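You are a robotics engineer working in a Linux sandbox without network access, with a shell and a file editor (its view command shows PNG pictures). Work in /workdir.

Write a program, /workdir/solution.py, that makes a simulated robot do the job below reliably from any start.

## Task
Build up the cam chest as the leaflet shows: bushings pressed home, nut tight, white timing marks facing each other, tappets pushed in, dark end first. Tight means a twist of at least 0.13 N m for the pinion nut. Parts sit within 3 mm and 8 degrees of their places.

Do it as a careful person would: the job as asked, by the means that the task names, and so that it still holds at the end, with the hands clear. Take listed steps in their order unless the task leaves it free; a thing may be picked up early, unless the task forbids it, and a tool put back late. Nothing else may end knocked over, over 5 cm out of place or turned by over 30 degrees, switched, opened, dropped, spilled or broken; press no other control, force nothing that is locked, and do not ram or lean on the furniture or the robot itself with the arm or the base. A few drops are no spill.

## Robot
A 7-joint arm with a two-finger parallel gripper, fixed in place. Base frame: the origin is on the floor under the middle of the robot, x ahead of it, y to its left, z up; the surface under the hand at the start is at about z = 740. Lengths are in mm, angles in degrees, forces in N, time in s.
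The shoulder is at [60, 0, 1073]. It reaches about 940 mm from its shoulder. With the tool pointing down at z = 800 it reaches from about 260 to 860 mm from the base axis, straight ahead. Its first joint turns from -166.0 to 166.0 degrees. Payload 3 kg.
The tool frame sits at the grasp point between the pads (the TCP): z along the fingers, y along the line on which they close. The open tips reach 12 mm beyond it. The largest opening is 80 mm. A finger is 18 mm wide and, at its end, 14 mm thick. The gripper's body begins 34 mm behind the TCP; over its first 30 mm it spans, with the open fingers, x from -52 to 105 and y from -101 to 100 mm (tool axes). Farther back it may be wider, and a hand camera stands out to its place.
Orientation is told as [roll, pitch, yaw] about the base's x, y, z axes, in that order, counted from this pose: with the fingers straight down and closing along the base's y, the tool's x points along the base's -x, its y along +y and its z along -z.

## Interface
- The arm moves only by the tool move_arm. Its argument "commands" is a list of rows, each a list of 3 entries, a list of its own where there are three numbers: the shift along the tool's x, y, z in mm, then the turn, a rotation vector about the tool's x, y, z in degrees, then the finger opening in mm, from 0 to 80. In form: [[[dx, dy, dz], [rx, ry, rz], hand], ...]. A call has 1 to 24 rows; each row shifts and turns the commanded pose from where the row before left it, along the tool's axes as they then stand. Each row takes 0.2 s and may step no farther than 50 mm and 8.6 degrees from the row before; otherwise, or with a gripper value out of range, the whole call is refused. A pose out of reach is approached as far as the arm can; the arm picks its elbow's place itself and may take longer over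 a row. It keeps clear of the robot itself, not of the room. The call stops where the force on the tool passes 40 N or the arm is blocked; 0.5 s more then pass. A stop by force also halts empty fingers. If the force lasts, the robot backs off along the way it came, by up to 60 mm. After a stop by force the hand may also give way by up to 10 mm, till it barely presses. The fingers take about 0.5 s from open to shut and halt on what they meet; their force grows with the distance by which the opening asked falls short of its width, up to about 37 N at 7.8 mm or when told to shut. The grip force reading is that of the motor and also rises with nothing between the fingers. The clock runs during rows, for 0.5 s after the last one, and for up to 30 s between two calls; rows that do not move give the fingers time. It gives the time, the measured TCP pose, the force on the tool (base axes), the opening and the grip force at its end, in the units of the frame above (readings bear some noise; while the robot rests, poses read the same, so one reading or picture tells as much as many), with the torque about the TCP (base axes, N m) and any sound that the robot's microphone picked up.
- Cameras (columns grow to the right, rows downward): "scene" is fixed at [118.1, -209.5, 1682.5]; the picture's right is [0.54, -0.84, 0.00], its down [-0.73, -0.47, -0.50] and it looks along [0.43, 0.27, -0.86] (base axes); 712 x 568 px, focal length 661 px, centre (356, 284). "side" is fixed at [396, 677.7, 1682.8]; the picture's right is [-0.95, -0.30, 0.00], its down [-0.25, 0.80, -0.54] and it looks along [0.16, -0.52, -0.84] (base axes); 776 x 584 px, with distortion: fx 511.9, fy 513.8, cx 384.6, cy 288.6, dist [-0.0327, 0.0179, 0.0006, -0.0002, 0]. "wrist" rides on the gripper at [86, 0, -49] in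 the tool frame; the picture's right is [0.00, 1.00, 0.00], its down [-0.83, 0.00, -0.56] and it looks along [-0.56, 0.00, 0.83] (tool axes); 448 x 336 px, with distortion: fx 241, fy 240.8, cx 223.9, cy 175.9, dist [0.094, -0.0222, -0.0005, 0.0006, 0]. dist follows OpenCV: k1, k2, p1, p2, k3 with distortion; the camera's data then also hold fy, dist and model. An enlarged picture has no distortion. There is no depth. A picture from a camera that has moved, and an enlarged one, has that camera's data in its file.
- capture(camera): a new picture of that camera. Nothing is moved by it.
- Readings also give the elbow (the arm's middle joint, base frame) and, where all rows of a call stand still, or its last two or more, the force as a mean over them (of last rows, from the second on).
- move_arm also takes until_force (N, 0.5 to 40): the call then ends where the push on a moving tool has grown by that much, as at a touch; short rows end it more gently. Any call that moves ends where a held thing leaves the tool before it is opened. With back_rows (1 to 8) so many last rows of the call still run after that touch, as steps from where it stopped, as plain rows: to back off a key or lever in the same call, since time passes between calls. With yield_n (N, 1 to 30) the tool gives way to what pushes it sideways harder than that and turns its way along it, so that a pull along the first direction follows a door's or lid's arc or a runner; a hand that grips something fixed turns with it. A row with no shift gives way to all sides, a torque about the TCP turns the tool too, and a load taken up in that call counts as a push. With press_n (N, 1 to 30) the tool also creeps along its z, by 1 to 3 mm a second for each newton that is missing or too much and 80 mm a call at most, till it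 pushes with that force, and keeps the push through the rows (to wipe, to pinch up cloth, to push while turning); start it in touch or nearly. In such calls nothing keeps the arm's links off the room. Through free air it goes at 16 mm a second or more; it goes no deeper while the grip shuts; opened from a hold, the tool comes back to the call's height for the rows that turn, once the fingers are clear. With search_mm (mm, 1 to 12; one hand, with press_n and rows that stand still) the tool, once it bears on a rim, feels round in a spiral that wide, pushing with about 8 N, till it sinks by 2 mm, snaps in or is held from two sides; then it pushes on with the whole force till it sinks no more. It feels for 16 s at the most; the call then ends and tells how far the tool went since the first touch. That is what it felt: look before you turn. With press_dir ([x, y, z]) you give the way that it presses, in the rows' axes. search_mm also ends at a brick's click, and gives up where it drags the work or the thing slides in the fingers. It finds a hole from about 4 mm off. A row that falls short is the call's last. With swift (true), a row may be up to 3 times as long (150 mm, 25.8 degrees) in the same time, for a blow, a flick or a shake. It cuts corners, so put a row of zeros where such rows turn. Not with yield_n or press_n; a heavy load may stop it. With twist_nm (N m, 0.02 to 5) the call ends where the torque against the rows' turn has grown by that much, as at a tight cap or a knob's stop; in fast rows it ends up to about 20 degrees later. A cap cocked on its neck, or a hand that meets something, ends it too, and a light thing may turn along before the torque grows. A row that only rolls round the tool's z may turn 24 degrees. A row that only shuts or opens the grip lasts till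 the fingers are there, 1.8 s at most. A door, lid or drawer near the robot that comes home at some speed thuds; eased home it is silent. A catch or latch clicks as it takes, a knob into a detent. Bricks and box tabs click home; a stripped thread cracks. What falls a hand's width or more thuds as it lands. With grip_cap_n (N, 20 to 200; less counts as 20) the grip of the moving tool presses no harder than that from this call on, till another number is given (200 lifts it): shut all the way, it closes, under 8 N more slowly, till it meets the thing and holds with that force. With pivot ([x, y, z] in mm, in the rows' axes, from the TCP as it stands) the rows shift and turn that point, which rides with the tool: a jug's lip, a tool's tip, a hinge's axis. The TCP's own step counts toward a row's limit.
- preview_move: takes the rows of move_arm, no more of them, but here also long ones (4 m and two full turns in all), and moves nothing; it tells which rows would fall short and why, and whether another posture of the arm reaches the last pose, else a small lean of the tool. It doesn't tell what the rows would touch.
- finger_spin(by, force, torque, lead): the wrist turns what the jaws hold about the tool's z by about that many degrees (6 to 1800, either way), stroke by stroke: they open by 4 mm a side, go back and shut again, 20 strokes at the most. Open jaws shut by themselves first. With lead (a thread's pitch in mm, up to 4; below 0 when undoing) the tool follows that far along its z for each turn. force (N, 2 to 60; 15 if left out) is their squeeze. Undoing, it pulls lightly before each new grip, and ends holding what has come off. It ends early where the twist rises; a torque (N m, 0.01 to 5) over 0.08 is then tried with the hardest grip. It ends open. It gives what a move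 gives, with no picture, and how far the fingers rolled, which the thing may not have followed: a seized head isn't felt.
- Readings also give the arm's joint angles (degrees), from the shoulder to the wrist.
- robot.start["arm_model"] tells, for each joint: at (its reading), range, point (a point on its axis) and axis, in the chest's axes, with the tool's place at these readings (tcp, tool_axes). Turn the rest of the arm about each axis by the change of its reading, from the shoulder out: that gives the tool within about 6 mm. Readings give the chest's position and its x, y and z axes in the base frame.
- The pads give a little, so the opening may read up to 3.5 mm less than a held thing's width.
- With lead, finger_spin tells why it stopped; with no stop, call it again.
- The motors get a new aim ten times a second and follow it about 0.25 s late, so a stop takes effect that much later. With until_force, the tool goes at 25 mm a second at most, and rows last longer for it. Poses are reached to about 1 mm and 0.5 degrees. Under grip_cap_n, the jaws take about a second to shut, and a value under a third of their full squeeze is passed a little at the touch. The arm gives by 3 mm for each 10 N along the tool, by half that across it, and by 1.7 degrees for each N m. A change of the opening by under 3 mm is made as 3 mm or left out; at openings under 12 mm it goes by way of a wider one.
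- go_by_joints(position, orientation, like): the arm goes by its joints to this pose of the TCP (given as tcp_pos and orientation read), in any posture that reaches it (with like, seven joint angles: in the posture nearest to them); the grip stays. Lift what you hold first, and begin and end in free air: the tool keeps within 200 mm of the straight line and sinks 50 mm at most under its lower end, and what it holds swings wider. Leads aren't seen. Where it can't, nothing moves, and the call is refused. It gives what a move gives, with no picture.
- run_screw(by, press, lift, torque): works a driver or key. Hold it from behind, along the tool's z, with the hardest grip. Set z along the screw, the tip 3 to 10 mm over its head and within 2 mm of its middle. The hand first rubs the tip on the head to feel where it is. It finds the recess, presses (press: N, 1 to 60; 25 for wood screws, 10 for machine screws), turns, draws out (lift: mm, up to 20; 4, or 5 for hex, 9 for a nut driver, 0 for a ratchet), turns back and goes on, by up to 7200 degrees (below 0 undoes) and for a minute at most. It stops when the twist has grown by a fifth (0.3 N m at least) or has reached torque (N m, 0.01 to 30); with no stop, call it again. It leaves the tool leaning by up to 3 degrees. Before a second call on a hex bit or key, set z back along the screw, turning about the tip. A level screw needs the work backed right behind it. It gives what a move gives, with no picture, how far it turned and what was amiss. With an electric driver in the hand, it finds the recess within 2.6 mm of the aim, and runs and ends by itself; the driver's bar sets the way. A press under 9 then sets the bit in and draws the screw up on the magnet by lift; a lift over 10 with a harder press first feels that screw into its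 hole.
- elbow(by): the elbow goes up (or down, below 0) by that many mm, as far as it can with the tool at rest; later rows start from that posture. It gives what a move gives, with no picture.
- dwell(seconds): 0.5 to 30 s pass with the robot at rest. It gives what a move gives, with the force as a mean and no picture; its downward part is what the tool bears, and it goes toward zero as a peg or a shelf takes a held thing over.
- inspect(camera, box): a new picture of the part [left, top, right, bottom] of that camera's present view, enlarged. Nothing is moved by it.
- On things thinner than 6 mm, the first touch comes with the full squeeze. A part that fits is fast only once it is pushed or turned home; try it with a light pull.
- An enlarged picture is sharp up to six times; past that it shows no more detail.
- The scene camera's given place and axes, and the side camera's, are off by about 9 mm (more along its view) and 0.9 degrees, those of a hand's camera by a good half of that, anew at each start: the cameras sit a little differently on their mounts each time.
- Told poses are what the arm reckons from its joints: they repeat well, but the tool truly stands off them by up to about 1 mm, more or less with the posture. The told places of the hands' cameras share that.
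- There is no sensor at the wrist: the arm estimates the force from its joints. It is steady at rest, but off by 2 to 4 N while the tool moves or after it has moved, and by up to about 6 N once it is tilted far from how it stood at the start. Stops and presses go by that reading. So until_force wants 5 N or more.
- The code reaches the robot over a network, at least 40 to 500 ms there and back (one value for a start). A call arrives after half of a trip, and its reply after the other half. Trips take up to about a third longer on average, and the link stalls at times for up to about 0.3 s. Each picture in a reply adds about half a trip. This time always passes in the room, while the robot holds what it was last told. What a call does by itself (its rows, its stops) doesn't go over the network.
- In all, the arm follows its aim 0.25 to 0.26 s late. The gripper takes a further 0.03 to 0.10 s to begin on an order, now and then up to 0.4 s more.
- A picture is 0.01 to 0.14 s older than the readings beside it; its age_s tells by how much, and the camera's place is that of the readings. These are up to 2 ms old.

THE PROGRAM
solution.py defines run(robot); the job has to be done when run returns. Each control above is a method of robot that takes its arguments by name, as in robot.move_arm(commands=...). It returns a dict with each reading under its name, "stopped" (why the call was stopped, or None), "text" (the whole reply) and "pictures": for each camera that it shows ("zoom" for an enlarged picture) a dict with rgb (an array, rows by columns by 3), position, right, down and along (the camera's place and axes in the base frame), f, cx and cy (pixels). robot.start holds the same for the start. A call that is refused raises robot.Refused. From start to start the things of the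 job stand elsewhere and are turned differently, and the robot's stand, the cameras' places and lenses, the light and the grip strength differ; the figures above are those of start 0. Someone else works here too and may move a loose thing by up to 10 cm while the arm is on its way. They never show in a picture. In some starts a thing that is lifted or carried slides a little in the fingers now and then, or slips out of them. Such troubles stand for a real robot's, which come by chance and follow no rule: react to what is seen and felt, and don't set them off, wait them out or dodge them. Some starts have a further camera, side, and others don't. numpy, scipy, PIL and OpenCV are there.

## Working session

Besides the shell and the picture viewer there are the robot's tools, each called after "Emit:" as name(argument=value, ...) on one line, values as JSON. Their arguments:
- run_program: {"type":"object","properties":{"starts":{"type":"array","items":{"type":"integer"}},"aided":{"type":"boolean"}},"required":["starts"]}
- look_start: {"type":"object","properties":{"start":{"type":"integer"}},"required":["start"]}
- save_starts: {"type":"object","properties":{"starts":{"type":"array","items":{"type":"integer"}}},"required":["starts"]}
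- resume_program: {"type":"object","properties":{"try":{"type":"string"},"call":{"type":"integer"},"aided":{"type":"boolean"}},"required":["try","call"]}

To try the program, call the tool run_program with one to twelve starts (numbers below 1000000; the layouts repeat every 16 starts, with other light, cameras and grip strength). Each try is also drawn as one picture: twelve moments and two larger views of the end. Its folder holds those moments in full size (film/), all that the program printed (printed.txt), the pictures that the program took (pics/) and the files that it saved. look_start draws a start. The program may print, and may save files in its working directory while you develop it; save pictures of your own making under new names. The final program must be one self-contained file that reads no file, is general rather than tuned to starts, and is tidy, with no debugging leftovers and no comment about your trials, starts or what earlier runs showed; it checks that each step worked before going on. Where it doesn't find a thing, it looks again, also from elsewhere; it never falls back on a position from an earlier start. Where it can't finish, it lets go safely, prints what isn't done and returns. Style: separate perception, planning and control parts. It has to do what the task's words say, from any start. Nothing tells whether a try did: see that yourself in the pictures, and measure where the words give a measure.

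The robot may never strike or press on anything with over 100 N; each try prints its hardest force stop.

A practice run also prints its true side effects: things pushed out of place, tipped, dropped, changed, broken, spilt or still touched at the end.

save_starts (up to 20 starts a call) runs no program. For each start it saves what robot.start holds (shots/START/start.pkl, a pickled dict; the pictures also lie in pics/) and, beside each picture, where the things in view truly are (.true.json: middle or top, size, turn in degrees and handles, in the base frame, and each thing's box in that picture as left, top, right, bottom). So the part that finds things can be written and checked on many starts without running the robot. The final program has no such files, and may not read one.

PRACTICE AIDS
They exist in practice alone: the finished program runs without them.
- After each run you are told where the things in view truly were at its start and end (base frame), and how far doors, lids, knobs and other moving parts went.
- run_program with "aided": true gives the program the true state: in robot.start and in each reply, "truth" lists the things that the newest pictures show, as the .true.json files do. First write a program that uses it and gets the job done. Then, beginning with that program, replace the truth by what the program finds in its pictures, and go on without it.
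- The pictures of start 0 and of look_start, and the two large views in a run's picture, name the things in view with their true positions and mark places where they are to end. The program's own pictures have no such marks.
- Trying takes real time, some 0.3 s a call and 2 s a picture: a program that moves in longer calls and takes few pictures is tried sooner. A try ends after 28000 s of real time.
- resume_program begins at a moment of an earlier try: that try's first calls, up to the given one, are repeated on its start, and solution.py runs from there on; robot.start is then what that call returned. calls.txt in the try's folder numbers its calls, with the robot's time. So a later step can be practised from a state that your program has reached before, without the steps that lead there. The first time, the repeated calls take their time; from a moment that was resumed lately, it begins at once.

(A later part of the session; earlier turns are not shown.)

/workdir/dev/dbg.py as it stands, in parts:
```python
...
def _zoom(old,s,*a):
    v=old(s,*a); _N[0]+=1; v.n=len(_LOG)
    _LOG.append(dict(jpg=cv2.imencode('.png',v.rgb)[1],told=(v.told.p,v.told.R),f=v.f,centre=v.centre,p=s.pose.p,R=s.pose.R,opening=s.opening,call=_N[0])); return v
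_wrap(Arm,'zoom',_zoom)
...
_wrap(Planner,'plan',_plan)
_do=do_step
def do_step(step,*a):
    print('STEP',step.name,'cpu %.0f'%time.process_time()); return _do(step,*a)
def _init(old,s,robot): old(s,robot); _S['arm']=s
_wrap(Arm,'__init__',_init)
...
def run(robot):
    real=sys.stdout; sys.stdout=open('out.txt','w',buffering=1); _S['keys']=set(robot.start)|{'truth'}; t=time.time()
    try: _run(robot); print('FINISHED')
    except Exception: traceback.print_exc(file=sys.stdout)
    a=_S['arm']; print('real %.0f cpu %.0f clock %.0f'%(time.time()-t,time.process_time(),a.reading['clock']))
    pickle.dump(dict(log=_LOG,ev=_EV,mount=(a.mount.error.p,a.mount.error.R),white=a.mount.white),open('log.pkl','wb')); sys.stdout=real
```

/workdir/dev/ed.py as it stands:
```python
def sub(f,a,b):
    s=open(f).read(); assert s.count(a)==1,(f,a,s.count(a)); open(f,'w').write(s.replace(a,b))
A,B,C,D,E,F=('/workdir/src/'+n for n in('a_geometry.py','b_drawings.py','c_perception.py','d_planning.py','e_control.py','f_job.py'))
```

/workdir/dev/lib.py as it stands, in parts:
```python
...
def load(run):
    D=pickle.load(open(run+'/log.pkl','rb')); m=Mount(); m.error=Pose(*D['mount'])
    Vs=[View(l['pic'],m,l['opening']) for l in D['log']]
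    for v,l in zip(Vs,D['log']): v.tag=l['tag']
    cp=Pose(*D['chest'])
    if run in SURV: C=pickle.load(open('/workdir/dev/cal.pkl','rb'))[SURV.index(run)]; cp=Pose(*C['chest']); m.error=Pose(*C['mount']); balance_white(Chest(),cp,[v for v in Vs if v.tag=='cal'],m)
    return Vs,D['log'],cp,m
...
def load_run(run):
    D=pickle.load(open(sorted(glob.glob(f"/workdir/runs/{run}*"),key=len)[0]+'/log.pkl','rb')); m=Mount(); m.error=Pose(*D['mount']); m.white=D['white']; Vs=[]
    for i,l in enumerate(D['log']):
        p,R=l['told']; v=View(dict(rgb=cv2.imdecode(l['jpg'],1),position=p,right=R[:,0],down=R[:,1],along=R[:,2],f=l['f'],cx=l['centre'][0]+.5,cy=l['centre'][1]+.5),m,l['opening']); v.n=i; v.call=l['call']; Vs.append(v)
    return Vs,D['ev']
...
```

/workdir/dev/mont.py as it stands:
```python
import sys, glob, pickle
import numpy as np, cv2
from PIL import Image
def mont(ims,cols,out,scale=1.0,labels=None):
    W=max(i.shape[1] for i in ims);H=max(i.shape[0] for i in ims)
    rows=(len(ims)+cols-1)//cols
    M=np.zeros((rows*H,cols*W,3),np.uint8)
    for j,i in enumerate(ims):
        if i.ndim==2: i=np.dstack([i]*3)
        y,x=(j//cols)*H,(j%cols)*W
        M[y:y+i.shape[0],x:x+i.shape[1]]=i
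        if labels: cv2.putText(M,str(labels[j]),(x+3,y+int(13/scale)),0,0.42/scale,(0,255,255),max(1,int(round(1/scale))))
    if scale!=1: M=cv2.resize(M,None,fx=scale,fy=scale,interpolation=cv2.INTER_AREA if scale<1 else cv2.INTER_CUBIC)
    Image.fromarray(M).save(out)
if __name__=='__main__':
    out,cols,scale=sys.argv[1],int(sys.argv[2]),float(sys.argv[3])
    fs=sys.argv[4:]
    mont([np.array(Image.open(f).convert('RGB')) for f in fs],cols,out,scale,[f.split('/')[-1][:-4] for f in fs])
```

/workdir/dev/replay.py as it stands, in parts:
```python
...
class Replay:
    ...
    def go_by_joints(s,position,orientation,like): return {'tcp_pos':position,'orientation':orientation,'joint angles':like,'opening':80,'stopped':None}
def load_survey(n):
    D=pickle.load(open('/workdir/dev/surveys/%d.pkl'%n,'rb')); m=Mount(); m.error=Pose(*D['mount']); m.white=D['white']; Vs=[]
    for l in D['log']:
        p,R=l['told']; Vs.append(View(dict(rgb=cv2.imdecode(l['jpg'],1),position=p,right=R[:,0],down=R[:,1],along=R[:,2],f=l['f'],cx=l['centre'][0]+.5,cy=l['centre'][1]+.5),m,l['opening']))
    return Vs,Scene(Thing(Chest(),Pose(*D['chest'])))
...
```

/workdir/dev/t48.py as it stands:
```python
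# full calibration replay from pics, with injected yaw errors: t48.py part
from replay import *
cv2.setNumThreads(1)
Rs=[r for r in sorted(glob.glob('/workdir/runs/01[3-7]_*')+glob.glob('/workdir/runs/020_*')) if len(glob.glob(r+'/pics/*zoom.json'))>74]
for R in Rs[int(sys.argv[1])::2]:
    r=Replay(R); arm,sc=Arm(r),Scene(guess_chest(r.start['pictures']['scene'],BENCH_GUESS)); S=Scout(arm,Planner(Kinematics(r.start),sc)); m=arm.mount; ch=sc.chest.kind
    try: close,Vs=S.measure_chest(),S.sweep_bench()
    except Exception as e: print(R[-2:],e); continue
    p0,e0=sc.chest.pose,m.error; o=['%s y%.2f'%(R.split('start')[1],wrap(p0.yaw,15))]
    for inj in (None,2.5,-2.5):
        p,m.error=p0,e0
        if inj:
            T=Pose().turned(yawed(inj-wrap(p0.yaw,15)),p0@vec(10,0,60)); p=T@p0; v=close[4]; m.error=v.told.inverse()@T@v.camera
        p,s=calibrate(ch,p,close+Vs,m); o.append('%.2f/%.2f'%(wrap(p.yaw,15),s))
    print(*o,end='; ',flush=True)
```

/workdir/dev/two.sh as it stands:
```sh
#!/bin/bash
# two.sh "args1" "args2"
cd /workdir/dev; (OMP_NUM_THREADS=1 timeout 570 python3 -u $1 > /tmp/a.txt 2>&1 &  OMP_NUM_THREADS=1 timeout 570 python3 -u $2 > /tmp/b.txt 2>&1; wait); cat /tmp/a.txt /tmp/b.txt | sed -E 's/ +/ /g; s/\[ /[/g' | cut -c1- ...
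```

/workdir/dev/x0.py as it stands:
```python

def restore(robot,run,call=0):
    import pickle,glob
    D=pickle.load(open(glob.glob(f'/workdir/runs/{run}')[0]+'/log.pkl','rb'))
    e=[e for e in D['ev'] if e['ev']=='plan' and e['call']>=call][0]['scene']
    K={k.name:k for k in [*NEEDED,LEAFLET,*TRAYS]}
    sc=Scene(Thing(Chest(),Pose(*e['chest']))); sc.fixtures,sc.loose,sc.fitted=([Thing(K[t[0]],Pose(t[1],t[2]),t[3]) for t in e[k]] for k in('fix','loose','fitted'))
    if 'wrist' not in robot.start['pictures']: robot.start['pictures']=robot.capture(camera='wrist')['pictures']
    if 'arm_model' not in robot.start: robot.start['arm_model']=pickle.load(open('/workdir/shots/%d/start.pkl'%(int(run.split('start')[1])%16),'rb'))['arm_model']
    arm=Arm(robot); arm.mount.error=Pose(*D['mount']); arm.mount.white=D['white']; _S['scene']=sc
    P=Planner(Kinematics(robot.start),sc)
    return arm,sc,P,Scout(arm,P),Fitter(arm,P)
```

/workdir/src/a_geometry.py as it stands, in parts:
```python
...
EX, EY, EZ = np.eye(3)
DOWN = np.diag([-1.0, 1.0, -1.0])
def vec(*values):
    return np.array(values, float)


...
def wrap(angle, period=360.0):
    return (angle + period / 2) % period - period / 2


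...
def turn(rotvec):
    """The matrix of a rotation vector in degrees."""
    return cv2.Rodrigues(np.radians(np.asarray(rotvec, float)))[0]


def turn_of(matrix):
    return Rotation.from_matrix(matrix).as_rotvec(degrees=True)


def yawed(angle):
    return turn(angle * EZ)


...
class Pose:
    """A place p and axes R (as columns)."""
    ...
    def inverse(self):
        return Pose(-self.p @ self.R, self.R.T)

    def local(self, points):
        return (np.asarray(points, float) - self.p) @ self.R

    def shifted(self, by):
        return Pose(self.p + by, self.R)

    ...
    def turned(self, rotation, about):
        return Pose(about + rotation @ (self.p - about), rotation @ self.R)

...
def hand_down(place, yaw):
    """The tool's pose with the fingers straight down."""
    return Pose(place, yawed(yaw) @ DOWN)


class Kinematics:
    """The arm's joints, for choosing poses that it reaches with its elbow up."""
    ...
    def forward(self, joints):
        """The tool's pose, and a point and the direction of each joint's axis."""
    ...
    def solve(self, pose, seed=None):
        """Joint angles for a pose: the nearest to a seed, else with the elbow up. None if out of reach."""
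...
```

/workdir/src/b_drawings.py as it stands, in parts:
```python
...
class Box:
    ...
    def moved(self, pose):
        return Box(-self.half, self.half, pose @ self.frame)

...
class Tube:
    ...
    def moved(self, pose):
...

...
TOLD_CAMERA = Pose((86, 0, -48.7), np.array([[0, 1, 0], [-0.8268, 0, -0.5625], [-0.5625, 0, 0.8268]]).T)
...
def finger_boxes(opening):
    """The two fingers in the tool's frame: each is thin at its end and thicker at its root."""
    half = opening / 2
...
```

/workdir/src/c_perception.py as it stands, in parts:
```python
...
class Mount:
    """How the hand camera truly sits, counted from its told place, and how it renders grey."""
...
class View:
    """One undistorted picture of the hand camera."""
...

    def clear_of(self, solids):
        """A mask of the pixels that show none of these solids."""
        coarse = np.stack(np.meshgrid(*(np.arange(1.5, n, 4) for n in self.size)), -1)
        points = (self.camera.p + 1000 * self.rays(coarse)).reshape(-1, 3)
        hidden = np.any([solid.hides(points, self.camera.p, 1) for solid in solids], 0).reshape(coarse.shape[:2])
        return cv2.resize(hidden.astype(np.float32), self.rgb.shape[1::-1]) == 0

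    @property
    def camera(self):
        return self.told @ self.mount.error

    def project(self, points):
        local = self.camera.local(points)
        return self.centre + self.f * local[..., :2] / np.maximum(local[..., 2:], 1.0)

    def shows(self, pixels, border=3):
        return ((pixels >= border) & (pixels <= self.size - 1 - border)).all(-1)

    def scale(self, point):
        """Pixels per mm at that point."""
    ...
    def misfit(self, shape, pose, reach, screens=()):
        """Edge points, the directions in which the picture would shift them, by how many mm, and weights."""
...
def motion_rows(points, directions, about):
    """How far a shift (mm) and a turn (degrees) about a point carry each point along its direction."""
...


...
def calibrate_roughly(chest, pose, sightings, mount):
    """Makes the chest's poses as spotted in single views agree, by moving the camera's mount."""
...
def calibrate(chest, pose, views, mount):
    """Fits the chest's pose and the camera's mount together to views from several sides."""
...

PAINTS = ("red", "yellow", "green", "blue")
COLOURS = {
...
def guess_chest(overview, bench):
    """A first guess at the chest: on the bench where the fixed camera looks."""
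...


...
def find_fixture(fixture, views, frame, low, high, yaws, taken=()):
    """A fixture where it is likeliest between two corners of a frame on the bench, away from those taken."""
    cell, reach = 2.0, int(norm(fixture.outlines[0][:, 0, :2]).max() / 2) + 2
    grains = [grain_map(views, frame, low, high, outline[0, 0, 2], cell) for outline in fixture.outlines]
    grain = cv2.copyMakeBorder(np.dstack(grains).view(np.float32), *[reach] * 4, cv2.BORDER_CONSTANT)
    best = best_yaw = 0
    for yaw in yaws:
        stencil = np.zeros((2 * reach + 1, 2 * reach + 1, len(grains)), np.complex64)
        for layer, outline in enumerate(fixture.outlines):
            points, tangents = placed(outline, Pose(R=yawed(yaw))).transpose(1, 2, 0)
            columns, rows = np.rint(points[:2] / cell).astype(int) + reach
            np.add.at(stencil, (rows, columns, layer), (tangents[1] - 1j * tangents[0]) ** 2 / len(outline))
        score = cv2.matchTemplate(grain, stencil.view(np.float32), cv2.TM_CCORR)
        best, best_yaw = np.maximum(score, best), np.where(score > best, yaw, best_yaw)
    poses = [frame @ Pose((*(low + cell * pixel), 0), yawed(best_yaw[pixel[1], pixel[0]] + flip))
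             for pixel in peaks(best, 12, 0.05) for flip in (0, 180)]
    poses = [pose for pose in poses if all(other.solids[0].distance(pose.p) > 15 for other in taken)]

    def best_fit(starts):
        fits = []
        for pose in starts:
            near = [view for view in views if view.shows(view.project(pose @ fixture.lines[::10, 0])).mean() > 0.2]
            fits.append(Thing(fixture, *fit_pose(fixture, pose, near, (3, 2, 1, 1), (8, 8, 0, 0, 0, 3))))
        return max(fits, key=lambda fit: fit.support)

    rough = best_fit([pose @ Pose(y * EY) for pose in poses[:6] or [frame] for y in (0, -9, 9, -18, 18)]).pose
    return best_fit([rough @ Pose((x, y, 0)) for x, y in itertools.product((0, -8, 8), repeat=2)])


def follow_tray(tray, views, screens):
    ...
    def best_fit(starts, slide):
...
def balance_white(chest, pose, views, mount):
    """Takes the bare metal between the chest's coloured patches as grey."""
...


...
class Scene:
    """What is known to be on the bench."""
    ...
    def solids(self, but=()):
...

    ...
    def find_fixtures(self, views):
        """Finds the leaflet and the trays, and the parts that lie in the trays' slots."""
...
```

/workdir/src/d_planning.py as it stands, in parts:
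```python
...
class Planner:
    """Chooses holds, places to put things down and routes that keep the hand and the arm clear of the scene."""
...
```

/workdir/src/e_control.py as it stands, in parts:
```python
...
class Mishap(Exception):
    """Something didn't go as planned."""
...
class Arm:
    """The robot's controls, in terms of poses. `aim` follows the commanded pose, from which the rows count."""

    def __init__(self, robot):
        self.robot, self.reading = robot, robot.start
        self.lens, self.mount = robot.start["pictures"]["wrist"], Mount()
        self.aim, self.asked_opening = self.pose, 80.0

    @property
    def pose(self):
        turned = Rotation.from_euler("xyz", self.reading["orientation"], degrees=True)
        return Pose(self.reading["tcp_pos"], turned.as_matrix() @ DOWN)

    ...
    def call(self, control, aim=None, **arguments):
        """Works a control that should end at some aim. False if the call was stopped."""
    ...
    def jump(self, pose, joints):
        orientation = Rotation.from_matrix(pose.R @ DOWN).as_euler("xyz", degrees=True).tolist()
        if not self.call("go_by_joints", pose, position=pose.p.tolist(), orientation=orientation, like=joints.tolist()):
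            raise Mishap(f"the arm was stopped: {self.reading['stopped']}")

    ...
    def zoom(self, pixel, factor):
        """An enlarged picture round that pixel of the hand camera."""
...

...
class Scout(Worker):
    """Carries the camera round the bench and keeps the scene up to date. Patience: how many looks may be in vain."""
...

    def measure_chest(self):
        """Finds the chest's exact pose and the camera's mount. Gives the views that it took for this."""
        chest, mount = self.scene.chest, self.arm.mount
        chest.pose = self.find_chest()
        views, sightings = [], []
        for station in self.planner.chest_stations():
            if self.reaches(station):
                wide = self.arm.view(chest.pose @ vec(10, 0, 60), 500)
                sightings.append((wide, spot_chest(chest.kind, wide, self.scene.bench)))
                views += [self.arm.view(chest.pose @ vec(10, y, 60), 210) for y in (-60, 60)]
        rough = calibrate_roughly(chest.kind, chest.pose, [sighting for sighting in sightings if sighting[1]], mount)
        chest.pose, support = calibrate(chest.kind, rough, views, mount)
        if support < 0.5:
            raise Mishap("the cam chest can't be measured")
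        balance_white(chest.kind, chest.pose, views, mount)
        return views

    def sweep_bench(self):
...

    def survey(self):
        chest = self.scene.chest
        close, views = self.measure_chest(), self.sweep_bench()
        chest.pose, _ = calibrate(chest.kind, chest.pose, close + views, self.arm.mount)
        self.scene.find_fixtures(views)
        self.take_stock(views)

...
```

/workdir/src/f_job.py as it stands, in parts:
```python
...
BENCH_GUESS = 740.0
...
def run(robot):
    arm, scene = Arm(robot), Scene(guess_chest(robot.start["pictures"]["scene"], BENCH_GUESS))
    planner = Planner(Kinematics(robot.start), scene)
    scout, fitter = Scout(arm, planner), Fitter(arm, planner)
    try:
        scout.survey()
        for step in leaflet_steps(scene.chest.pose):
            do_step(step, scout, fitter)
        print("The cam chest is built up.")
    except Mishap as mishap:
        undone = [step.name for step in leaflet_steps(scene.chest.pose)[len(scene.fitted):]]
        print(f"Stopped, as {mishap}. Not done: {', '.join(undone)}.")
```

```bash
cd /workdir/dev; cat > a.py <<'E'
from replay import *
cv2.setNumThreads(1)
def cal(ch,pose,views,m,free):
    sg=np.array([20,20,5,1e-3,1e-3,5,8,8,8,1,1,1,1e-4,1e-4,1e-4]); sg[free]=3; K=np.diag(1/sg**2); tot=np.zeros(15)
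    for reach in (2,2,1.5,1.5,1,1,.7,.5,.4,.4):
        A,G,W=[],[],[]
        for v in views:
            P,D,g,w=v.misfit(ch,pose,reach); c=v.camera; L=c.local(P); d=D@c.R
            A.append(np.c_[motion_rows(P,D,pose.p),-motion_rows(L,d,0),(d[:,:2]*L[:,:2]).sum(1)/100,d[:,:2]*L[:,2:]/100]); G.append(g); W.append(w)
        A,G,W=np.vstack(A),np.concatenate(G),np.concatenate(W); B=A.T*W/(3*reach)**2; s=np.linalg.solve(B@A+K,B@G); tot+=s
        pose=pose.turned(turn(s[3:6]),pose.p).shifted(s[:3]); m.error=m.error@Pose(s[6:9],turn(s[9:12]))
        for v in views: v.centre=v.centre+v.f*s[13:]/100; v.f*=1+s[12]/100
    return pose,W.mean(),tot
for R in sys.argv[1:]:
    r=Replay('/workdir/runs/'+R); arm,sc=Arm(r),Scene(guess_chest(r.start['pictures']['scene'],BENCH_GUESS)); S=Scout(arm,Planner(Kinematics(r.start),sc)); m=arm.mount; ch=sc.chest.kind
    V=S.measure_chest()+S.sweep_bench(); p0,_=calibrate(ch,sc.chest.pose,V,m); e0=m.error; I=[(v.f,v.centre) for v in V]
    for name,free in (('none',[]),('tilt',[3,4]),('f',[12]),('pp',[13,14]),('all',[3,4,12,13,14])):
        m.error=e0
        for v,i in zip(V,I): v.f,v.centre=i
        p,s,t=cal(ch,p0,V,m,free); print(R[-2:],name,'%.2f'%s,p.p,'y%.2f'%wrap(p.yaw,15),t[free],m.error.p.round(1),turn_of(m.error.R))
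E
./two.sh "a.py 020_start77 014_start14 020_start80" "a.py 016_start55 016_start57 020_start86"
```

```text
77 none 0.60 [580.49 -30.9 740.65] y-0.04 [] [3.7 0.7 -4.8] [0.12 0.78 0.67]
77 tilt 0.62 [580.59 -31.11 740.54] y-0.04 [-0.19 -0.07] [3.7 0.7 -4.8] [0.12 0.78 0.67]
77 f 0.61 [580.49 -30.9 740.75] y-0.04 [-0.38] [3.7 0.9 -3.9] [0.15 0.78 0.67]
77 pp 0.65 [580.48 -30.92 740.68] y-0.05 [-1.3 -0.05] [1.7 0.6 -5. ] [0.15 0.51 0.74]
77 all 0.66 [580.54 -31.08 740.58] y-0.06 [-0.14 -0.04 -0.09 -1.23 -0.09] [1.8 0.5 -4.6] [0.15 0.53 0.74]
14 none 0.73 [580.64 71.05 740.31] y0.09 [] [-3.2 1.8 -5.3] [-0.18 0.43 -0.15]
14 tilt 0.74 [580.81 71.16 740.17] y0.09 [0.1 -0.15] [-3.1 1.6 -5.2] [-0.21 0.42 -0.15]
14 f 0.74 [580.64 71.06 740.58] y0.09 [-0.76] [-3.1 2.2 -3.7] [-0.09 0.42 -0.15]
14 pp 0.75 [580.65 71.03 740.34] y0.09 [-0.45 0.11] [-3.6 1.8 -5.3] [-0.23 0.3 -0.12]
14 all 0.76 [580.81 71.14 740.31] y0.09 [0.1 -0.14 -0.84 -0.39 -0.22] [-3.5 1.8 -3.3] [-0.05 0.3 -0.13]
80 none 0.85 [579.9 69.66 740.34] y0.00 [] [-2.6 2.1 3.4] [0.17 0.23 0.4 ]
80 tilt 0.85 [579.9 69.66 740.34] y0.00 [-0. 0.01] [-2.6 2.1 3.4] [0.18 0.23 0.4 ]
80 f 0.85 [579.9 69.66 740.34] y0.00 [-0.02] [-2.6 2.1 3.4] [0.18 0.23 0.4 ]
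80 pp 0.85 [579.9 69.66 740.36] y0.00 [-0.06 0.03] [-2.7 2.1 3.4] [0.17 0.22 0.4 ]
80 all 0.85 [579.9 69.66 740.36] y0.00 [-0. 0. -0. -0.06 0.02] [-2.7 2.2 3.4] [0.17 0.22 0.4 ]
55 none 0.74 [578.85 70.51 740.39] y0.09 [] [-3.8 0.9 -1.6] [0.18 0.7 0.64]
55 tilt 0.75 [578.78 70.44 740.46] y0.09 [-0.07 0.06] [-3.8 1. -1.7] [0.2 0.7 0.64]
55 f 0.74 [578.85 70.51 740.33] y0.09 [0.15] [-3.8 0.9 -2. ] [0.17 0.7 0.64]
55 pp 0.76 [578.85 70.49 740.45] y0.08 [-0.71 -0.07] [-4.8 1. -1.7] [0.23 0.54 0.69]
55 all 0.76 [578.79 70.46 740.47] y0.08 [-0.03 0.05 0.21 -0.7 -0. ] [-4.8 1. -2.2] [0.2 0.55 0.69]
57 none 0.75 [579.88 -128.67 739.6 ] y0.11 [] [4.3 -3.6 4.4] [0.25 -0.01 -0.29]
57 tilt 0.76 [579.81 -128.59 739.71] y0.12 [0.08 0.06] [4.4 -3.4 4.3] [0.27 -0.02 -0.29]
57 f 0.75 [579.88 -128.67 739.62] y0.11 [-0.05] [4.3 -3.5 4.5] [0.26 -0.01 -0.29]
57 pp 0.77 [579.89 -128.64 739.73] y0.11 [0.69 0.1 ] [5.3 -3.4 4.4] [0.23 0.14 -0.32]
57 all 0.78 [579.86 -128.58 739.8 ] y0.12 [0.06 0.03 -0.25 0.68 0.05] [5.3 -3.3 4.9] [0.27 0.14 -0.33]
86 none 0.77 [352.34 -467.91 740.65] y-0.09 [] [-2.1 0.1 3.6] [0.19 0.29 -0.71]
86 tilt 0.79 [352.26 -468.05 740.69] y-0.09 [-0.13 0.08] [-2.1 0. 3.5] [0.19 0.3 -0.7 ]
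86 f 0.77 [352.34 -467.91 740.7 ] y-0.08 [-0.19] [-2.1 0.2 4. ] [0.21 0.29 -0.71]
86 pp 0.78 [352.33 -467.91 740.65] y-0.09 [-0.33 0.08] [-2.6 0.1 3.6] [0.15 0.22 -0.69]
86 all 0.79 [352.24 -468.04 740.76] y-0.10 [-0.13 0.09 -0.11 -0.31 0.13] [-2.5 0.2 3.7] [0.14 0.22 -0.69]
```

```bash
cd /workdir/dev; cat > a.py <<'E'
from replay import *
import lib
cv2.setNumThreads(1)
z0=Arm.zoom
def z(s,*a): v=z0(s,*a); v.q=s.joints; v.t0=v.told; return v
Arm.zoom=z
def cal(ch,pose,views,m,free,K):
    sg=np.array([20,20,5,1e-3,1e-3,5,8,8,8,1,1,1]+[1e-5]*7); sg[free]=.1; St=np.diag(1/sg**2); tot=np.zeros(19)
    for reach in (2,2,1.5,1.5,1,1,.7,.5,.4,.4):
        A,G,W=[],[],[]
        for v in views:
            P,D,g,w=v.misfit(ch,pose,reach); c=v.camera; L=c.local(P); d=D@c.R; _,pts,ax=K.forward(v.q)
            A.append(np.c_[motion_rows(P,D,pose.p),-motion_rows(L,d,0),-np.radians((np.cross(P[:,None]-pts,D[:,None])*ax).sum(2))]); G.append(g); W.append(w)
        A,G,W=np.vstack(A),np.concatenate(G),np.concatenate(W); B=A.T*W/(3*reach)**2; s=np.linalg.solve(B@A+St,B@G-St@(tot*(np.arange(19)>11))); tot+=s
        pose=pose.turned(turn(s[3:6]),pose.p).shifted(s[:3]); m.error=m.error@Pose(s[6:9],turn(s[9:12]))
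        for v in views: v.told=K.forward(v.q+tot[12:])[0]@K.forward(v.q)[0].inverse()@v.t0
    return pose,W.mean(),tot
for R in sys.argv[1:]:
    r=Replay('/workdir/runs/'+R); arm,sc=Arm(r),Scene(guess_chest(r.start['pictures']['scene'],BENCH_GUESS)); K=Kinematics(r.start); S=Scout(arm,Planner(K,sc)); m=arm.mount; ch=sc.chest.kind
    V=S.measure_chest()+S.sweep_bench(); p0,_=calibrate(ch,sc.chest.pose,V,m); e0=m.error
    for name,free in (('none',[]),('joints',list(range(12,19)))):
        m.error=e0
        p,s,t=cal(ch,p0,V,m,free,K); print(R[-2:],name,'%.2f'%s,p.p,'y%.2f'%wrap(p.yaw,15),t[free],m.error.p.round(1),turn_of(m.error.R))
        if R.endswith('77'):
            sc.chest.pose=p; sc.loose=[]; sc.find_fixtures(V[12:]); print('  ',[round(f.support,2) for f in sc.fixtures+sc.loose])
    for yaw in (0,90,170):
        q=K.solve(hand_down(p@vec(20,0,60),p.yaw+yaw)); print('   tool off',K.forward(q+t[12:])[0].p-K.forward(q)[0].p,end='')
    print()
E
./two.sh "a.py 020_start77 014_start14 020_start80" "a.py 016_start55 016_start57 020_start86"
```

```text
77 none 0.60 [580.49 -30.9 740.65] y-0.04 [] [3.7 0.7 -4.8] [0.12 0.78 0.67]
 [0.68, 0.49, 0.61, 0.56, 0.4, 0.46, 0.46, 0.45, 0.42, 0.45, 0.56, 0.51, 0.46, 0.56]
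77 joints 0.85 [579.83 -29.96 739.87] y0.03 [0. 0.02 -0.04 0.09 0.34 -0.03 -0. ] [4.9 0.5 -4.7] [0.1 0.42 0.37]
 [0.74, 0.51, 0.67, 0.65, 0.5, 0.5, 0.47, 0.48, 0.47, 0.5, 0.59, 0.57, 0.56, 0.6]
 tool off [-0.79 -0.3 -0.61] tool off [-0.79 -0.3 -0.61] tool off [-0.79 -0.3 -0.61]
14 none 0.73 [580.64 71.05 740.31] y0.09 [] [-3.2 1.8 -5.3] [-0.18 0.43 -0.15]
14 joints 0.78 [579.46 70.61 739.79] y0.03 [0. 0.01 -0.04 0.07 0.04 0.08 -0.01] [-2.9 1.5 -5.1] [-0.25 0.36 -0.16]
 tool off [-0.9 -0.56 -0.59] tool off [-0.9 -0.56 -0.59] tool off [-0.9 -0.56 -0.59]
80 none 0.85 [579.9 69.66 740.34] y0.00 [] [-2.6 2.1 3.4] [0.18 0.23 0.4 ]
80 joints 0.87 [579.75 69.66 739.7 ] y-0.01 [-0. 0.03 -0.02 0.04 0.04 -0.06 -0. ] [-2.4 2.1 3.5] [0.18 0.19 0.38]
 tool off [-0.27 -0.2 -0.45] tool off [-0.27 -0.2 -0.45] tool off [-0.27 -0.2 -0.45]
55 none 0.74 [578.85 70.51 740.39] y0.09 [] [-3.8 0.9 -1.6] [0.19 0.7 0.64]
55 joints 0.84 [579.05 70.91 740.76] y0.08 [-0. -0.05 -0.03 0.03 0.18 -0.05 0. ] [-3.1 1.2 -1.8] [0.24 0.52 0.5 ]
 tool off [0.18 -0.26 0.35] tool off [0.18 -0.26 0.35] tool off [0.18 -0.26 0.35]
57 none 0.75 [579.88 -128.67 739.6 ] y0.11 [] [4.3 -3.6 4.4] [0.25 -0.01 -0.29]
57 joints 0.84 [579.34 -130.25 739.39] y-0.04 [0. -0.01 -0.12 0.04 -0.15 -0.03 0.06] [3.5 -3.6 4.5] [0.24 0.23 -0.2 ]
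 tool off [-0.47 -1.21 -0.1 ] tool off [-0.47 -1.21 -0.1 ] tool off [-0.47 -1.21 -0.1 ]
86 none 0.77 [352.34 -467.91 740.65] y-0.09 [] [-2.1 0.1 3.6] [0.19 0.29 -0.71]
86 joints 0.81 [352.89 -466.81 739.78] y0.01 [-0. 0.06 0.07 0.05 0.1 -0.01 0.01] [-1.7 -0. 3.7] [0.18 0.17 -0.82]
 tool off [0.29 0.94 -0.84] tool off [0.29 0.94 -0.84] tool off [0.29 0.94 -0.84]
```

```bash
cd /workdir/dev; grep -n "mount\|Mount\|\.told" ../src/*.py | cut -c1-150; grep -ln "mount\|Mount\|\.told" *.py | tr '\n' ' '
```

```text
../src/c_perception.py:7:class Mount:
../src/c_perception.py:32:    def __init__(self, picture, mount, opening):
../src/c_perception.py:35:        self.told = Pose(picture["position"], Rotation.from_matrix(axes).as_matrix())
../src/c_perception.py:36:        self.mount = mount
../src/c_perception.py:40:        self.tool = self.told @ TOLD_CAMERA.inverse()
../src/c_perception.py:60:        return self.told @ self.mount.error
../src/c_perception.py:169:def calibrate_roughly(chest, pose, sightings, mount):
../src/c_perception.py:170:    """Makes the chest's poses as spotted in single views agree, by moving the camera's mount."""
../src/c_perception.py:175:        mount.error = Pose(x[4:7], turn(x[7:]))
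../src/c_perception.py:186:def calibrate(chest, pose, views, mount):
../src/c_perception.py:187:    """Fits the chest's pose and the camera's mount together to views from several sides."""
../src/c_perception.py:203:        mount.error = mount.error @ Pose(step[6:9], turn(step[9:]))
../src/c_perception.py:225:    mask = colour_mask(view.smooth / view.mount.white, name)
../src/c_perception.py:358:        pale = np.log((view.sample(pixels) / view.mount.white).min(-1) + 8)
../src/c_perception.py:461:        if norm(other.told.p - view.told.p) > 20 and other.sees(middle, 8, screens):
../src/c_perception.py:479:            votes += [colour_mask(colour / view.mount.white, kind.colour).item()] * bool(colour.max() < 250)
../src/c_perception.py:500:def balance_white(chest, pose, views, mount):
../src/c_perception.py:505:    mount.white = np.median(colours / colours.max(1, keepdims=True).clip(1), 0)
../src/e_control.py:20:        self.lens, self.mount = robot.start["pictures"]["wrist"], Mount()
../src/e_control.py:99:        return View(reply["pictures"]["zoom"], self.mount, self.opening)
../src/e_control.py:103:        local = (self.pose @ TOLD_CAMERA @ self.mount.error).local(point)
../src/e_control.py:178:        """Finds the chest's exact pose and the camera's mount. Gives the views that it took for this."""
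../src/e_control.py:179:        chest, mount = self.scene.chest, self.arm.mount
../src/e_control.py:187:        rough = calibrate_roughly(chest.kind, chest.pose, [sighting for sighting in sightings if sighting[1]], mount)
../src/e_control.py:188:        chest.pose, support = calibrate(chest.kind, rough, views, mount)
../src/e_control.py:191:        balance_white(chest.kind, chest.pose, views, mount)
../src/e_control.py:200:        chest.pose, _ = calibrate(chest.kind, chest.pose, close + views, self.arm.mount)
a.py ctl0.py dbg.py lib.py m6.py m8.py replay.py t1.py t10.py t11.py t15.py t20.py t4.py t45.py t48.py t8.py t9.py x0.py 
```

```bash
cd /workdir/dev; cat > e.py <<'E'
from ed import *
sub(C,'''class Mount:
    """How the hand camera truly sits, counted from its told place, and how it renders grey."""

    def __init__(self):
        self.error = Pose()
        self.white = np.float32([1, 0.85, 0.71])
''','''class Rig:
    """The robot's own errors: what its joints' readings are off by, how the hand camera sits on its told place, and
    how that camera renders grey."""

    def __init__(self, kinematics):
        self.kinematics, self.offsets, self.mount = kinematics, np.zeros(7), Pose()
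        self.white = np.float32([1, 0.85, 0.71])

    def correction(self, joints):
        """What takes a told pose of the hand to the true one in that posture."""
        return self.kinematics.forward(joints + self.offsets)[0] @ self.kinematics.forward(joints)[0].inverse()
''')
sub(C,"def __init__(self, picture, mount, opening):","def __init__(self, picture, rig, joints, opening):")
sub(C,"        self.mount = mount\n","        self.rig, self.joints, self.opening = rig, joints, opening\n")
sub(C,'''        self.tool = self.told @ TOLD_CAMERA.inverse()
        self.fingers = [box.moved(self.tool) for box in finger_boxes(opening)]
''','''        self.locate()

    def locate(self):
        """Works out where the hand and the camera truly were, from what is now known of the rig."""
        self.tool = self.rig.correction(self.joints) @ self.told @ TOLD_CAMERA.inverse()
        self.camera = self.tool @ TOLD_CAMERA @ self.rig.mount
        self.fingers = [box.moved(self.tool) for box in finger_boxes(self.opening)]
''')
sub(C,'''    @property
    def camera(self):
        return self.told @ self.mount.error

''','')
sub(C,"def calibrate_roughly(chest, pose, sightings, mount):","def calibrate_roughly(chest, pose, sightings, rig):")
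sub(C,'''        mount.error = Pose(x[4:7], turn(x[7:]))
''','''        rig.mount = Pose(x[4:7], turn(x[7:]))
        for view, _ in seen:
            view.locate()
''')
s=open(C).read(); a=s.index('def calibrate(chest'); b=s.index('PAINTS = ')
open(C,'w').write(s[:a]+'''def calibrate(chest, pose, views, rig):
    """Fits the chest's pose, the camera's mount and the joints' offsets together to views from several sides."""
    def equations(view, reach):
        points, directions, gaps, weights = view.misfit(chest, pose, reach)
        _, pivots, axes = rig.kinematics.forward(view.joints)
        by_joints = [motion_rows(points, directions, pivot)[:, 3:] @ axis for pivot, axis in zip(pivots, axes)]
        by_mount = motion_rows(view.camera.local(points), directions @ view.camera.R, 0)
        return np.c_[motion_rows(points, directions, pose.p), -by_mount, -np.transpose(by_joints)], gaps, weights

    stiffness = np.diag(1 / vec(20, 20, 5, 1e-3, 1e-3, 5, 8, 8, 8, 1, 1, 1, *[0.1] * 7) ** 2)
    for reach in (6, 6, 5, 5, 4, 4, 3, 3, 2, 2, 1.5, 1, 1, 0.7, 0.5, 0.4, 0.4):
        rows, gaps, weights = map(np.concatenate, zip(*(equations(view, reach) for view in views)))
        weighted = rows.T * weights / (3 * reach) ** 2
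        pull = stiffness @ np.r_[np.zeros(12), rig.offsets]
        step = np.linalg.solve(weighted @ rows + stiffness, weighted @ gaps - pull)
        pose = pose.turned(turn(step[3:6]), pose.p).shifted(step[:3])
        rig.mount, rig.offsets = rig.mount @ Pose(step[6:9], turn(step[9:12])), rig.offsets + step[12:]
        for view in views:
            view.locate()
    return pose, float(weights.mean())


'''+s[b:])
s=open(C).read().replace('view.mount.white','view.rig.white').replace('def balance_white(chest, pose, views, mount)','def balance_white(chest, pose, views, rig)').replace('    mount.white = ','    rig.white = '); open(C,'w').write(s)
sub(C,'''    rough = best_fit([pose @ Pose(y * EY) for pose in poses[:6] or [frame] for y in (0, -9, 9, -18, 18)]).pose
''','''    rough = best_fit([pose @ Pose(y * EY) for pose in poses[:6] or [frame] for y in (0, -9, 9, -18, 18)]).pose
    count = int(fixture.solids[0].half[1] / 8)
    rough = best_fit([rough @ Pose(8 * i * EY) for i in range(-count, count + 1)]).pose
''')
sub(E,'''    def __init__(self, robot):
        self.robot, self.reading = robot, robot.start
        self.lens, self.mount = robot.start["pictures"]["wrist"], Mount()
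''','''    def __init__(self, robot, rig):
        self.robot, self.rig = robot, rig
        self.reading, self.lens = robot.start, robot.start["pictures"]["wrist"]
''')
sub(E,'''in terms of poses. `aim`''','''in terms of true poses. `aim`''')
sub(E,'''        return Pose(self.reading["tcp_pos"], turned''','''        return self.rig.correction(self.joints) @ Pose(self.reading["tcp_pos"], turned''')
sub(E,'''        orientation = Rotation.from_matrix(pose.R @ DOWN).as_euler("xyz", degrees=True).tolist()
        if not self.call("go_by_joints", pose, position=pose.p.tolist()''','''        told = self.rig.correction(joints).inverse() @ pose
        orientation = Rotation.from_matrix(told.R @ DOWN).as_euler("xyz", degrees=True).tolist()
        if not self.call("go_by_joints", pose, position=told.p.tolist()''')
sub(E,'self.mount, self.opening)','self.rig, self.joints, self.opening)')
sub(E,'self.mount.error','self.rig.mount')
sub(E,'''    def measure_chest(self):
        """Finds the chest's exact pose and the camera's mount. Gives the views that it took for this."""
        chest, mount = self.scene.chest, self.arm.mount
''','''    def calibrate_on(self, views):
        chest = self.scene.chest
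        chest.pose, support = calibrate(chest.kind, chest.pose, views, self.arm.rig)
        if support < 0.5:
            raise Mishap("the cam chest can't be measured")

    def measure_chest(self):
        """Finds the chest's exact pose and the rig's errors. Gives the views that it took for this."""
        chest, rig = self.scene.chest, self.arm.rig
''')
sub(E,'''        rough = calibrate_roughly(chest.kind, chest.pose, [sighting for sighting in sightings if sighting[1]], mount)
        chest.pose, support = calibrate(chest.kind, rough, views, mount)
        if support < 0.5:
            raise Mishap("the cam chest can't be measured")
        balance_white(chest.kind, chest.pose, views, mount)
''','''        chest.pose = calibrate_roughly(chest.kind, chest.pose, [sighting for sighting in sightings if sighting[1]], rig)
        self.calibrate_on(views)
        balance_white(chest.kind, chest.pose, views, rig)
''')
sub(E,'''        chest = self.scene.chest
        close, views = self.measure_chest(), self.sweep_bench()
        chest.pose, _ = calibrate(chest.kind, chest.pose, close + views, self.arm.mount)
''','''        close, views = self.measure_chest(), self.sweep_bench()
        self.calibrate_on(close + views)
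''')
sub(F,'''    arm, scene = Arm(robot), Scene(guess_chest(robot.start["pictures"]["scene"], BENCH_GUESS))
    planner = Planner(Kinematics(robot.start), scene)
''','''    kinematics, scene = Kinematics(robot.start), Scene(guess_chest(robot.start["pictures"]["scene"], BENCH_GUESS))
    arm, planner = Arm(robot, Rig(kinematics)), Planner(kinematics, scene)
''')
# dev tools
s=open('lib.py').read()
s=s.replace("SURV=","""K0=Kinematics(pickle.load(open('/workdir/shots/1/start.pkl','rb')))
def rig_of(D):
    m=Rig(K0); m.mount=Pose(*D['mount']); m.white=D.get('white',m.white); m.offsets=D.get('offsets',m.offsets); return m
def view_of(l,m):
    p,R=l['told']; return View(dict(rgb=cv2.imdecode(l['jpg'],1),position=p,right=R[:,0],down=R[:,1],along=R[:,2],f=l['f'],cx=l['centre'][0]+.5,cy=l['centre'][1]+.5),m,l.get('q',K0.at),l['opening'])
SURV=""",1)
s=s.replace("m=Mount(); m.error=Pose(*D['mount']); m.white=D['white'];","m=rig_of(D);").replace("m=Mount(); m.error=Pose(*D['mount'])","m=rig_of(D)").replace("View(l['pic'],m,l['opening'])","View(l['pic'],m,K0.at,l['opening'])").replace("m.error=Pose(*C['mount']);","m.mount=Pose(*C['mount']); [v.locate() for v in Vs];")
a=s.index("        p,R=l['told']; v=View"); b=s.index(" v.n=i"); s=s[:a]+"        v=view_of(l,m);"+s[b:]
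open('lib.py','w').write(s)
sub('dbg.py',"opening=s.opening,call","opening=s.opening,q=s.joints,call")
sub('dbg.py',"def _init(old,s,robot): old(s,robot)","def _init(old,s,*a): old(s,*a)")
sub('dbg.py',"mount=(a.mount.error.p,a.mount.error.R),white=a.mount.white","mount=(a.rig.mount.p,a.rig.mount.R),white=a.rig.white,offsets=a.rig.offsets")
sub('dbg.py',"_do=do_step","""_cal=calibrate
def calibrate(c,p,v,rig):
    p,s=_cal(c,p,v,rig); print('  cal',p.p,'yaw %.2f sup %.2f'%(p.yaw,s),rig.mount.p,turn_of(rig.mount.R),rig.offsets); return p,s
_do=do_step""")
sub('x0.py',"arm=Arm(robot); arm.mount.error=Pose(*D['mount']); arm.mount.white=D['white'];","m=Rig(Kinematics(robot.start)); m.mount=Pose(*D['mount']); m.white=D['white']; m.offsets=D.get('offsets',m.offsets); arm=Arm(robot,m);")
s=open('replay.py').read(); s=s[:s.index('def load_survey')]+'''def scout_of(R):
    r=Replay(R); K=Kinematics(r.start); arm,sc=Arm(r,Rig(K)),Scene(guess_chest(r.start['pictures']['scene'],BENCH_GUESS)); return Scout(arm,Planner(K,sc)),sc,arm.rig
def surveyed(R):
    S,sc,m=scout_of(R); close,Vs=S.measure_chest(),S.sweep_bench(); S.calibrate_on(close+Vs); return Vs,sc
RUNS=[r for r in sorted(glob.glob('/workdir/runs/01[3-7]_*')+glob.glob('/workdir/runs/0[2-9]?_*')) if len(glob.glob(r+'/pics/*zoom.json'))>74 and os.path.exists(r+'/pics/002_zoom.json')]
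'''; open('replay.py','w').write(s)
E
python e.py; rm -rf surveys; cat > t48.py <<'E'
# full calibration replay from pics, with injected yaw errors: t48.py part
from replay import *
cv2.setNumThreads(1)
for R in RUNS[int(sys.argv[1])::2]:
    S,sc,m=scout_of(R); ch=sc.chest.kind
    try: close,Vs=S.measure_chest(),S.sweep_bench()
    except Exception as e: print(R[-2:],e); continue
    p0,e0,o0=sc.chest.pose,m.mount,m.offsets; o=['%s y%.1f'%(R.split('start')[1],wrap(p0.yaw,15))]
    for inj in (None,2.5,-2.5):
        p,m.mount,m.offsets=p0,e0,o0; v=close[4]; v.locate()
        if inj: T=Pose().turned(yawed(inj-wrap(p0.yaw,15)),p0@vec(10,0,60)); p=T@p0; m.mount=(v.tool@TOLD_CAMERA).inverse()@T@v.camera
        [v.locate() for v in close+Vs]
        p,s=calibrate(ch,p,close+Vs,m); d=yawed(wrap(p.yaw,15)-p.yaw)@p.p; d=vec(d[0]-580,wrap(d[1]+30,50),d[2]-740)
        if not inj: o.append('%.2f/%.2f (%.1f %.1f %.1f)'%(wrap(p.yaw,15),s,*d))
        elif s<.7: o.append('BAD')
    print(*o,end='; ',flush=True)
E
./two.sh "t48.py 0" "t48.py 1" 3000
```

```text
0 y0.2 0.07/0.85 (-0.1 0.6 0.2); 15 y-0.1 -0.08/0.84 (-0.4 -0.5 -0.3); 5 y0.2 0.04/0.83 (0.3 0.6 -0.8); 10 y0.3 0.15/0.85 (0.5 1.2 0.0); 14 y1.1 0.03/0.78 (-0.5 0.6 -0.2); 7 y0.0 -0.01/0.86 (-0.4 -0.2 -0.1); 32 y0.1 0.00/0.86 (-0.2 -0.0 -0.0); 35 y0.0 -0.07/0.85 (0.3 -0.9 0.5) BAD; 43 y0.0 -0.03/0.84 (0.0 -0.2 -0.2); 45 y-0.0 -0.11/0.82 (-0.1 -0.7 -0.0); 48 y-0.1 0.16/0.85 (-0.2 1.4 -0.8); 50 y-0.1 -0.08/0.85 (-0.2 -0.3 0.1); 53 y0.4 0.03/0.83 (-0.4 0.1 0.5); 56 y-0.2 -0.08/0.86 (-0.1 -0.7 -0.1); 58 y-0.1 0.00/0.85 (-0.1 -0.0 -0.3); 64 y0.1 -0.01/0.86 (-0.2 -0.2 -0.5); 67 y0.0 0.08/0.84 (-0.3 0.8 -0.6); 69 y-0.1 -0.07/0.86 (0.1 -0.5 -0.7); 71 y-0.3 -0.01/0.83 (0.1 -0.4 -0.3); 73 y-0.0 0.06/0.83 (0.5 0.1 -0.8); 75 y-0.0 -0.13/0.84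 (-0.4 -0.9 -0.7); 77 y0.2 0.02/0.85 (-0.2 0.0 -0.1); 79 y-0.1 -0.09/0.83 (-0.4 -0.5 -0.5); 81 y-0.2 -0.08/0.85 (-0.5 -0.7 0.2); 83 y0.1 -0.10/0.85 (-0.1 -0.5 -0.4); 85 y-0.0 0.09/0.86 (0.1 0.5 -0.6); 87 y-0.2 -0.09/0.86 (-0.0 -1.2 -0.0); 11 y0.1 -0.03/0.84 (0.3 -0.2 0.5); 2 y0.1 -0.02/0.84 (-0.2 -0.2 -0.3); 9 y0.0 -0.02/0.84 (-0.1 0.3 -0.5); 13 y0.0 -0.05/0.81 (-0.6 -0.6 0.1); 4 y-0.0 -0.02/0.86 (0.3 -0.1 -0.7); 8 y-0.0 0.05/0.83 (-0.4 0.7 -0.0); 33 y0.0 -0.06/0.86 (0.0 -0.1 -0.5); 38 y-0.2 0.07/0.83 (0.3 0.4 -1.3); 44 y0.3 -0.06/0.83 (-0.3 0.0 -0.4); 46 y-0.1 0.01/0.84 (-0.2 -0.0 0.2); 49 y-0.0 -0.02/0.82 (0.2 0.2 0.3); 52 y0.0 -0.02/0.86 (-0.7 -0.0 -0.7); 55 y0.4 0.08/0.83 (-1.0 0.9 0.8); 57 y-0.0 -0.04/0.84 (-0.6 -0.2 -0.6); 63 y-0.0 0.11/0.86 (-0.3 0.8 0.2); 65 y0.1 0.03/0.85 (-0.3 0.8 -0.2); 68 y0.1 -0.05/0.86 (-0.1 -0.2 -0.3); 70 y0.4 0.09/0.84 (0.2 0.6 -0.4); 72 y-0.0 0.15/0.83 (0.3 0.9 -0.1); 74 y-0.0 0.06/0.86 (-0.1 0.4 -0.0); 76 y0.1 -0.05/0.85 (-0.3 -0.3 0.3); 78 y-0.2 -0.06/0.86 (-0.5 -0.1 -0.2); 80 y-0.2 -0.01/0.87 (-0.2 -0.3 -0.3); 82 y0.2 -0.06/0.83 (-0.6 -0.3 0.1); 84 y0.2 -0.01/0.83 (-0.4 -0.2 -0.3); 86 y-0.1 0.01/0.82 (-0.4 -0.6 -0.3); 
```

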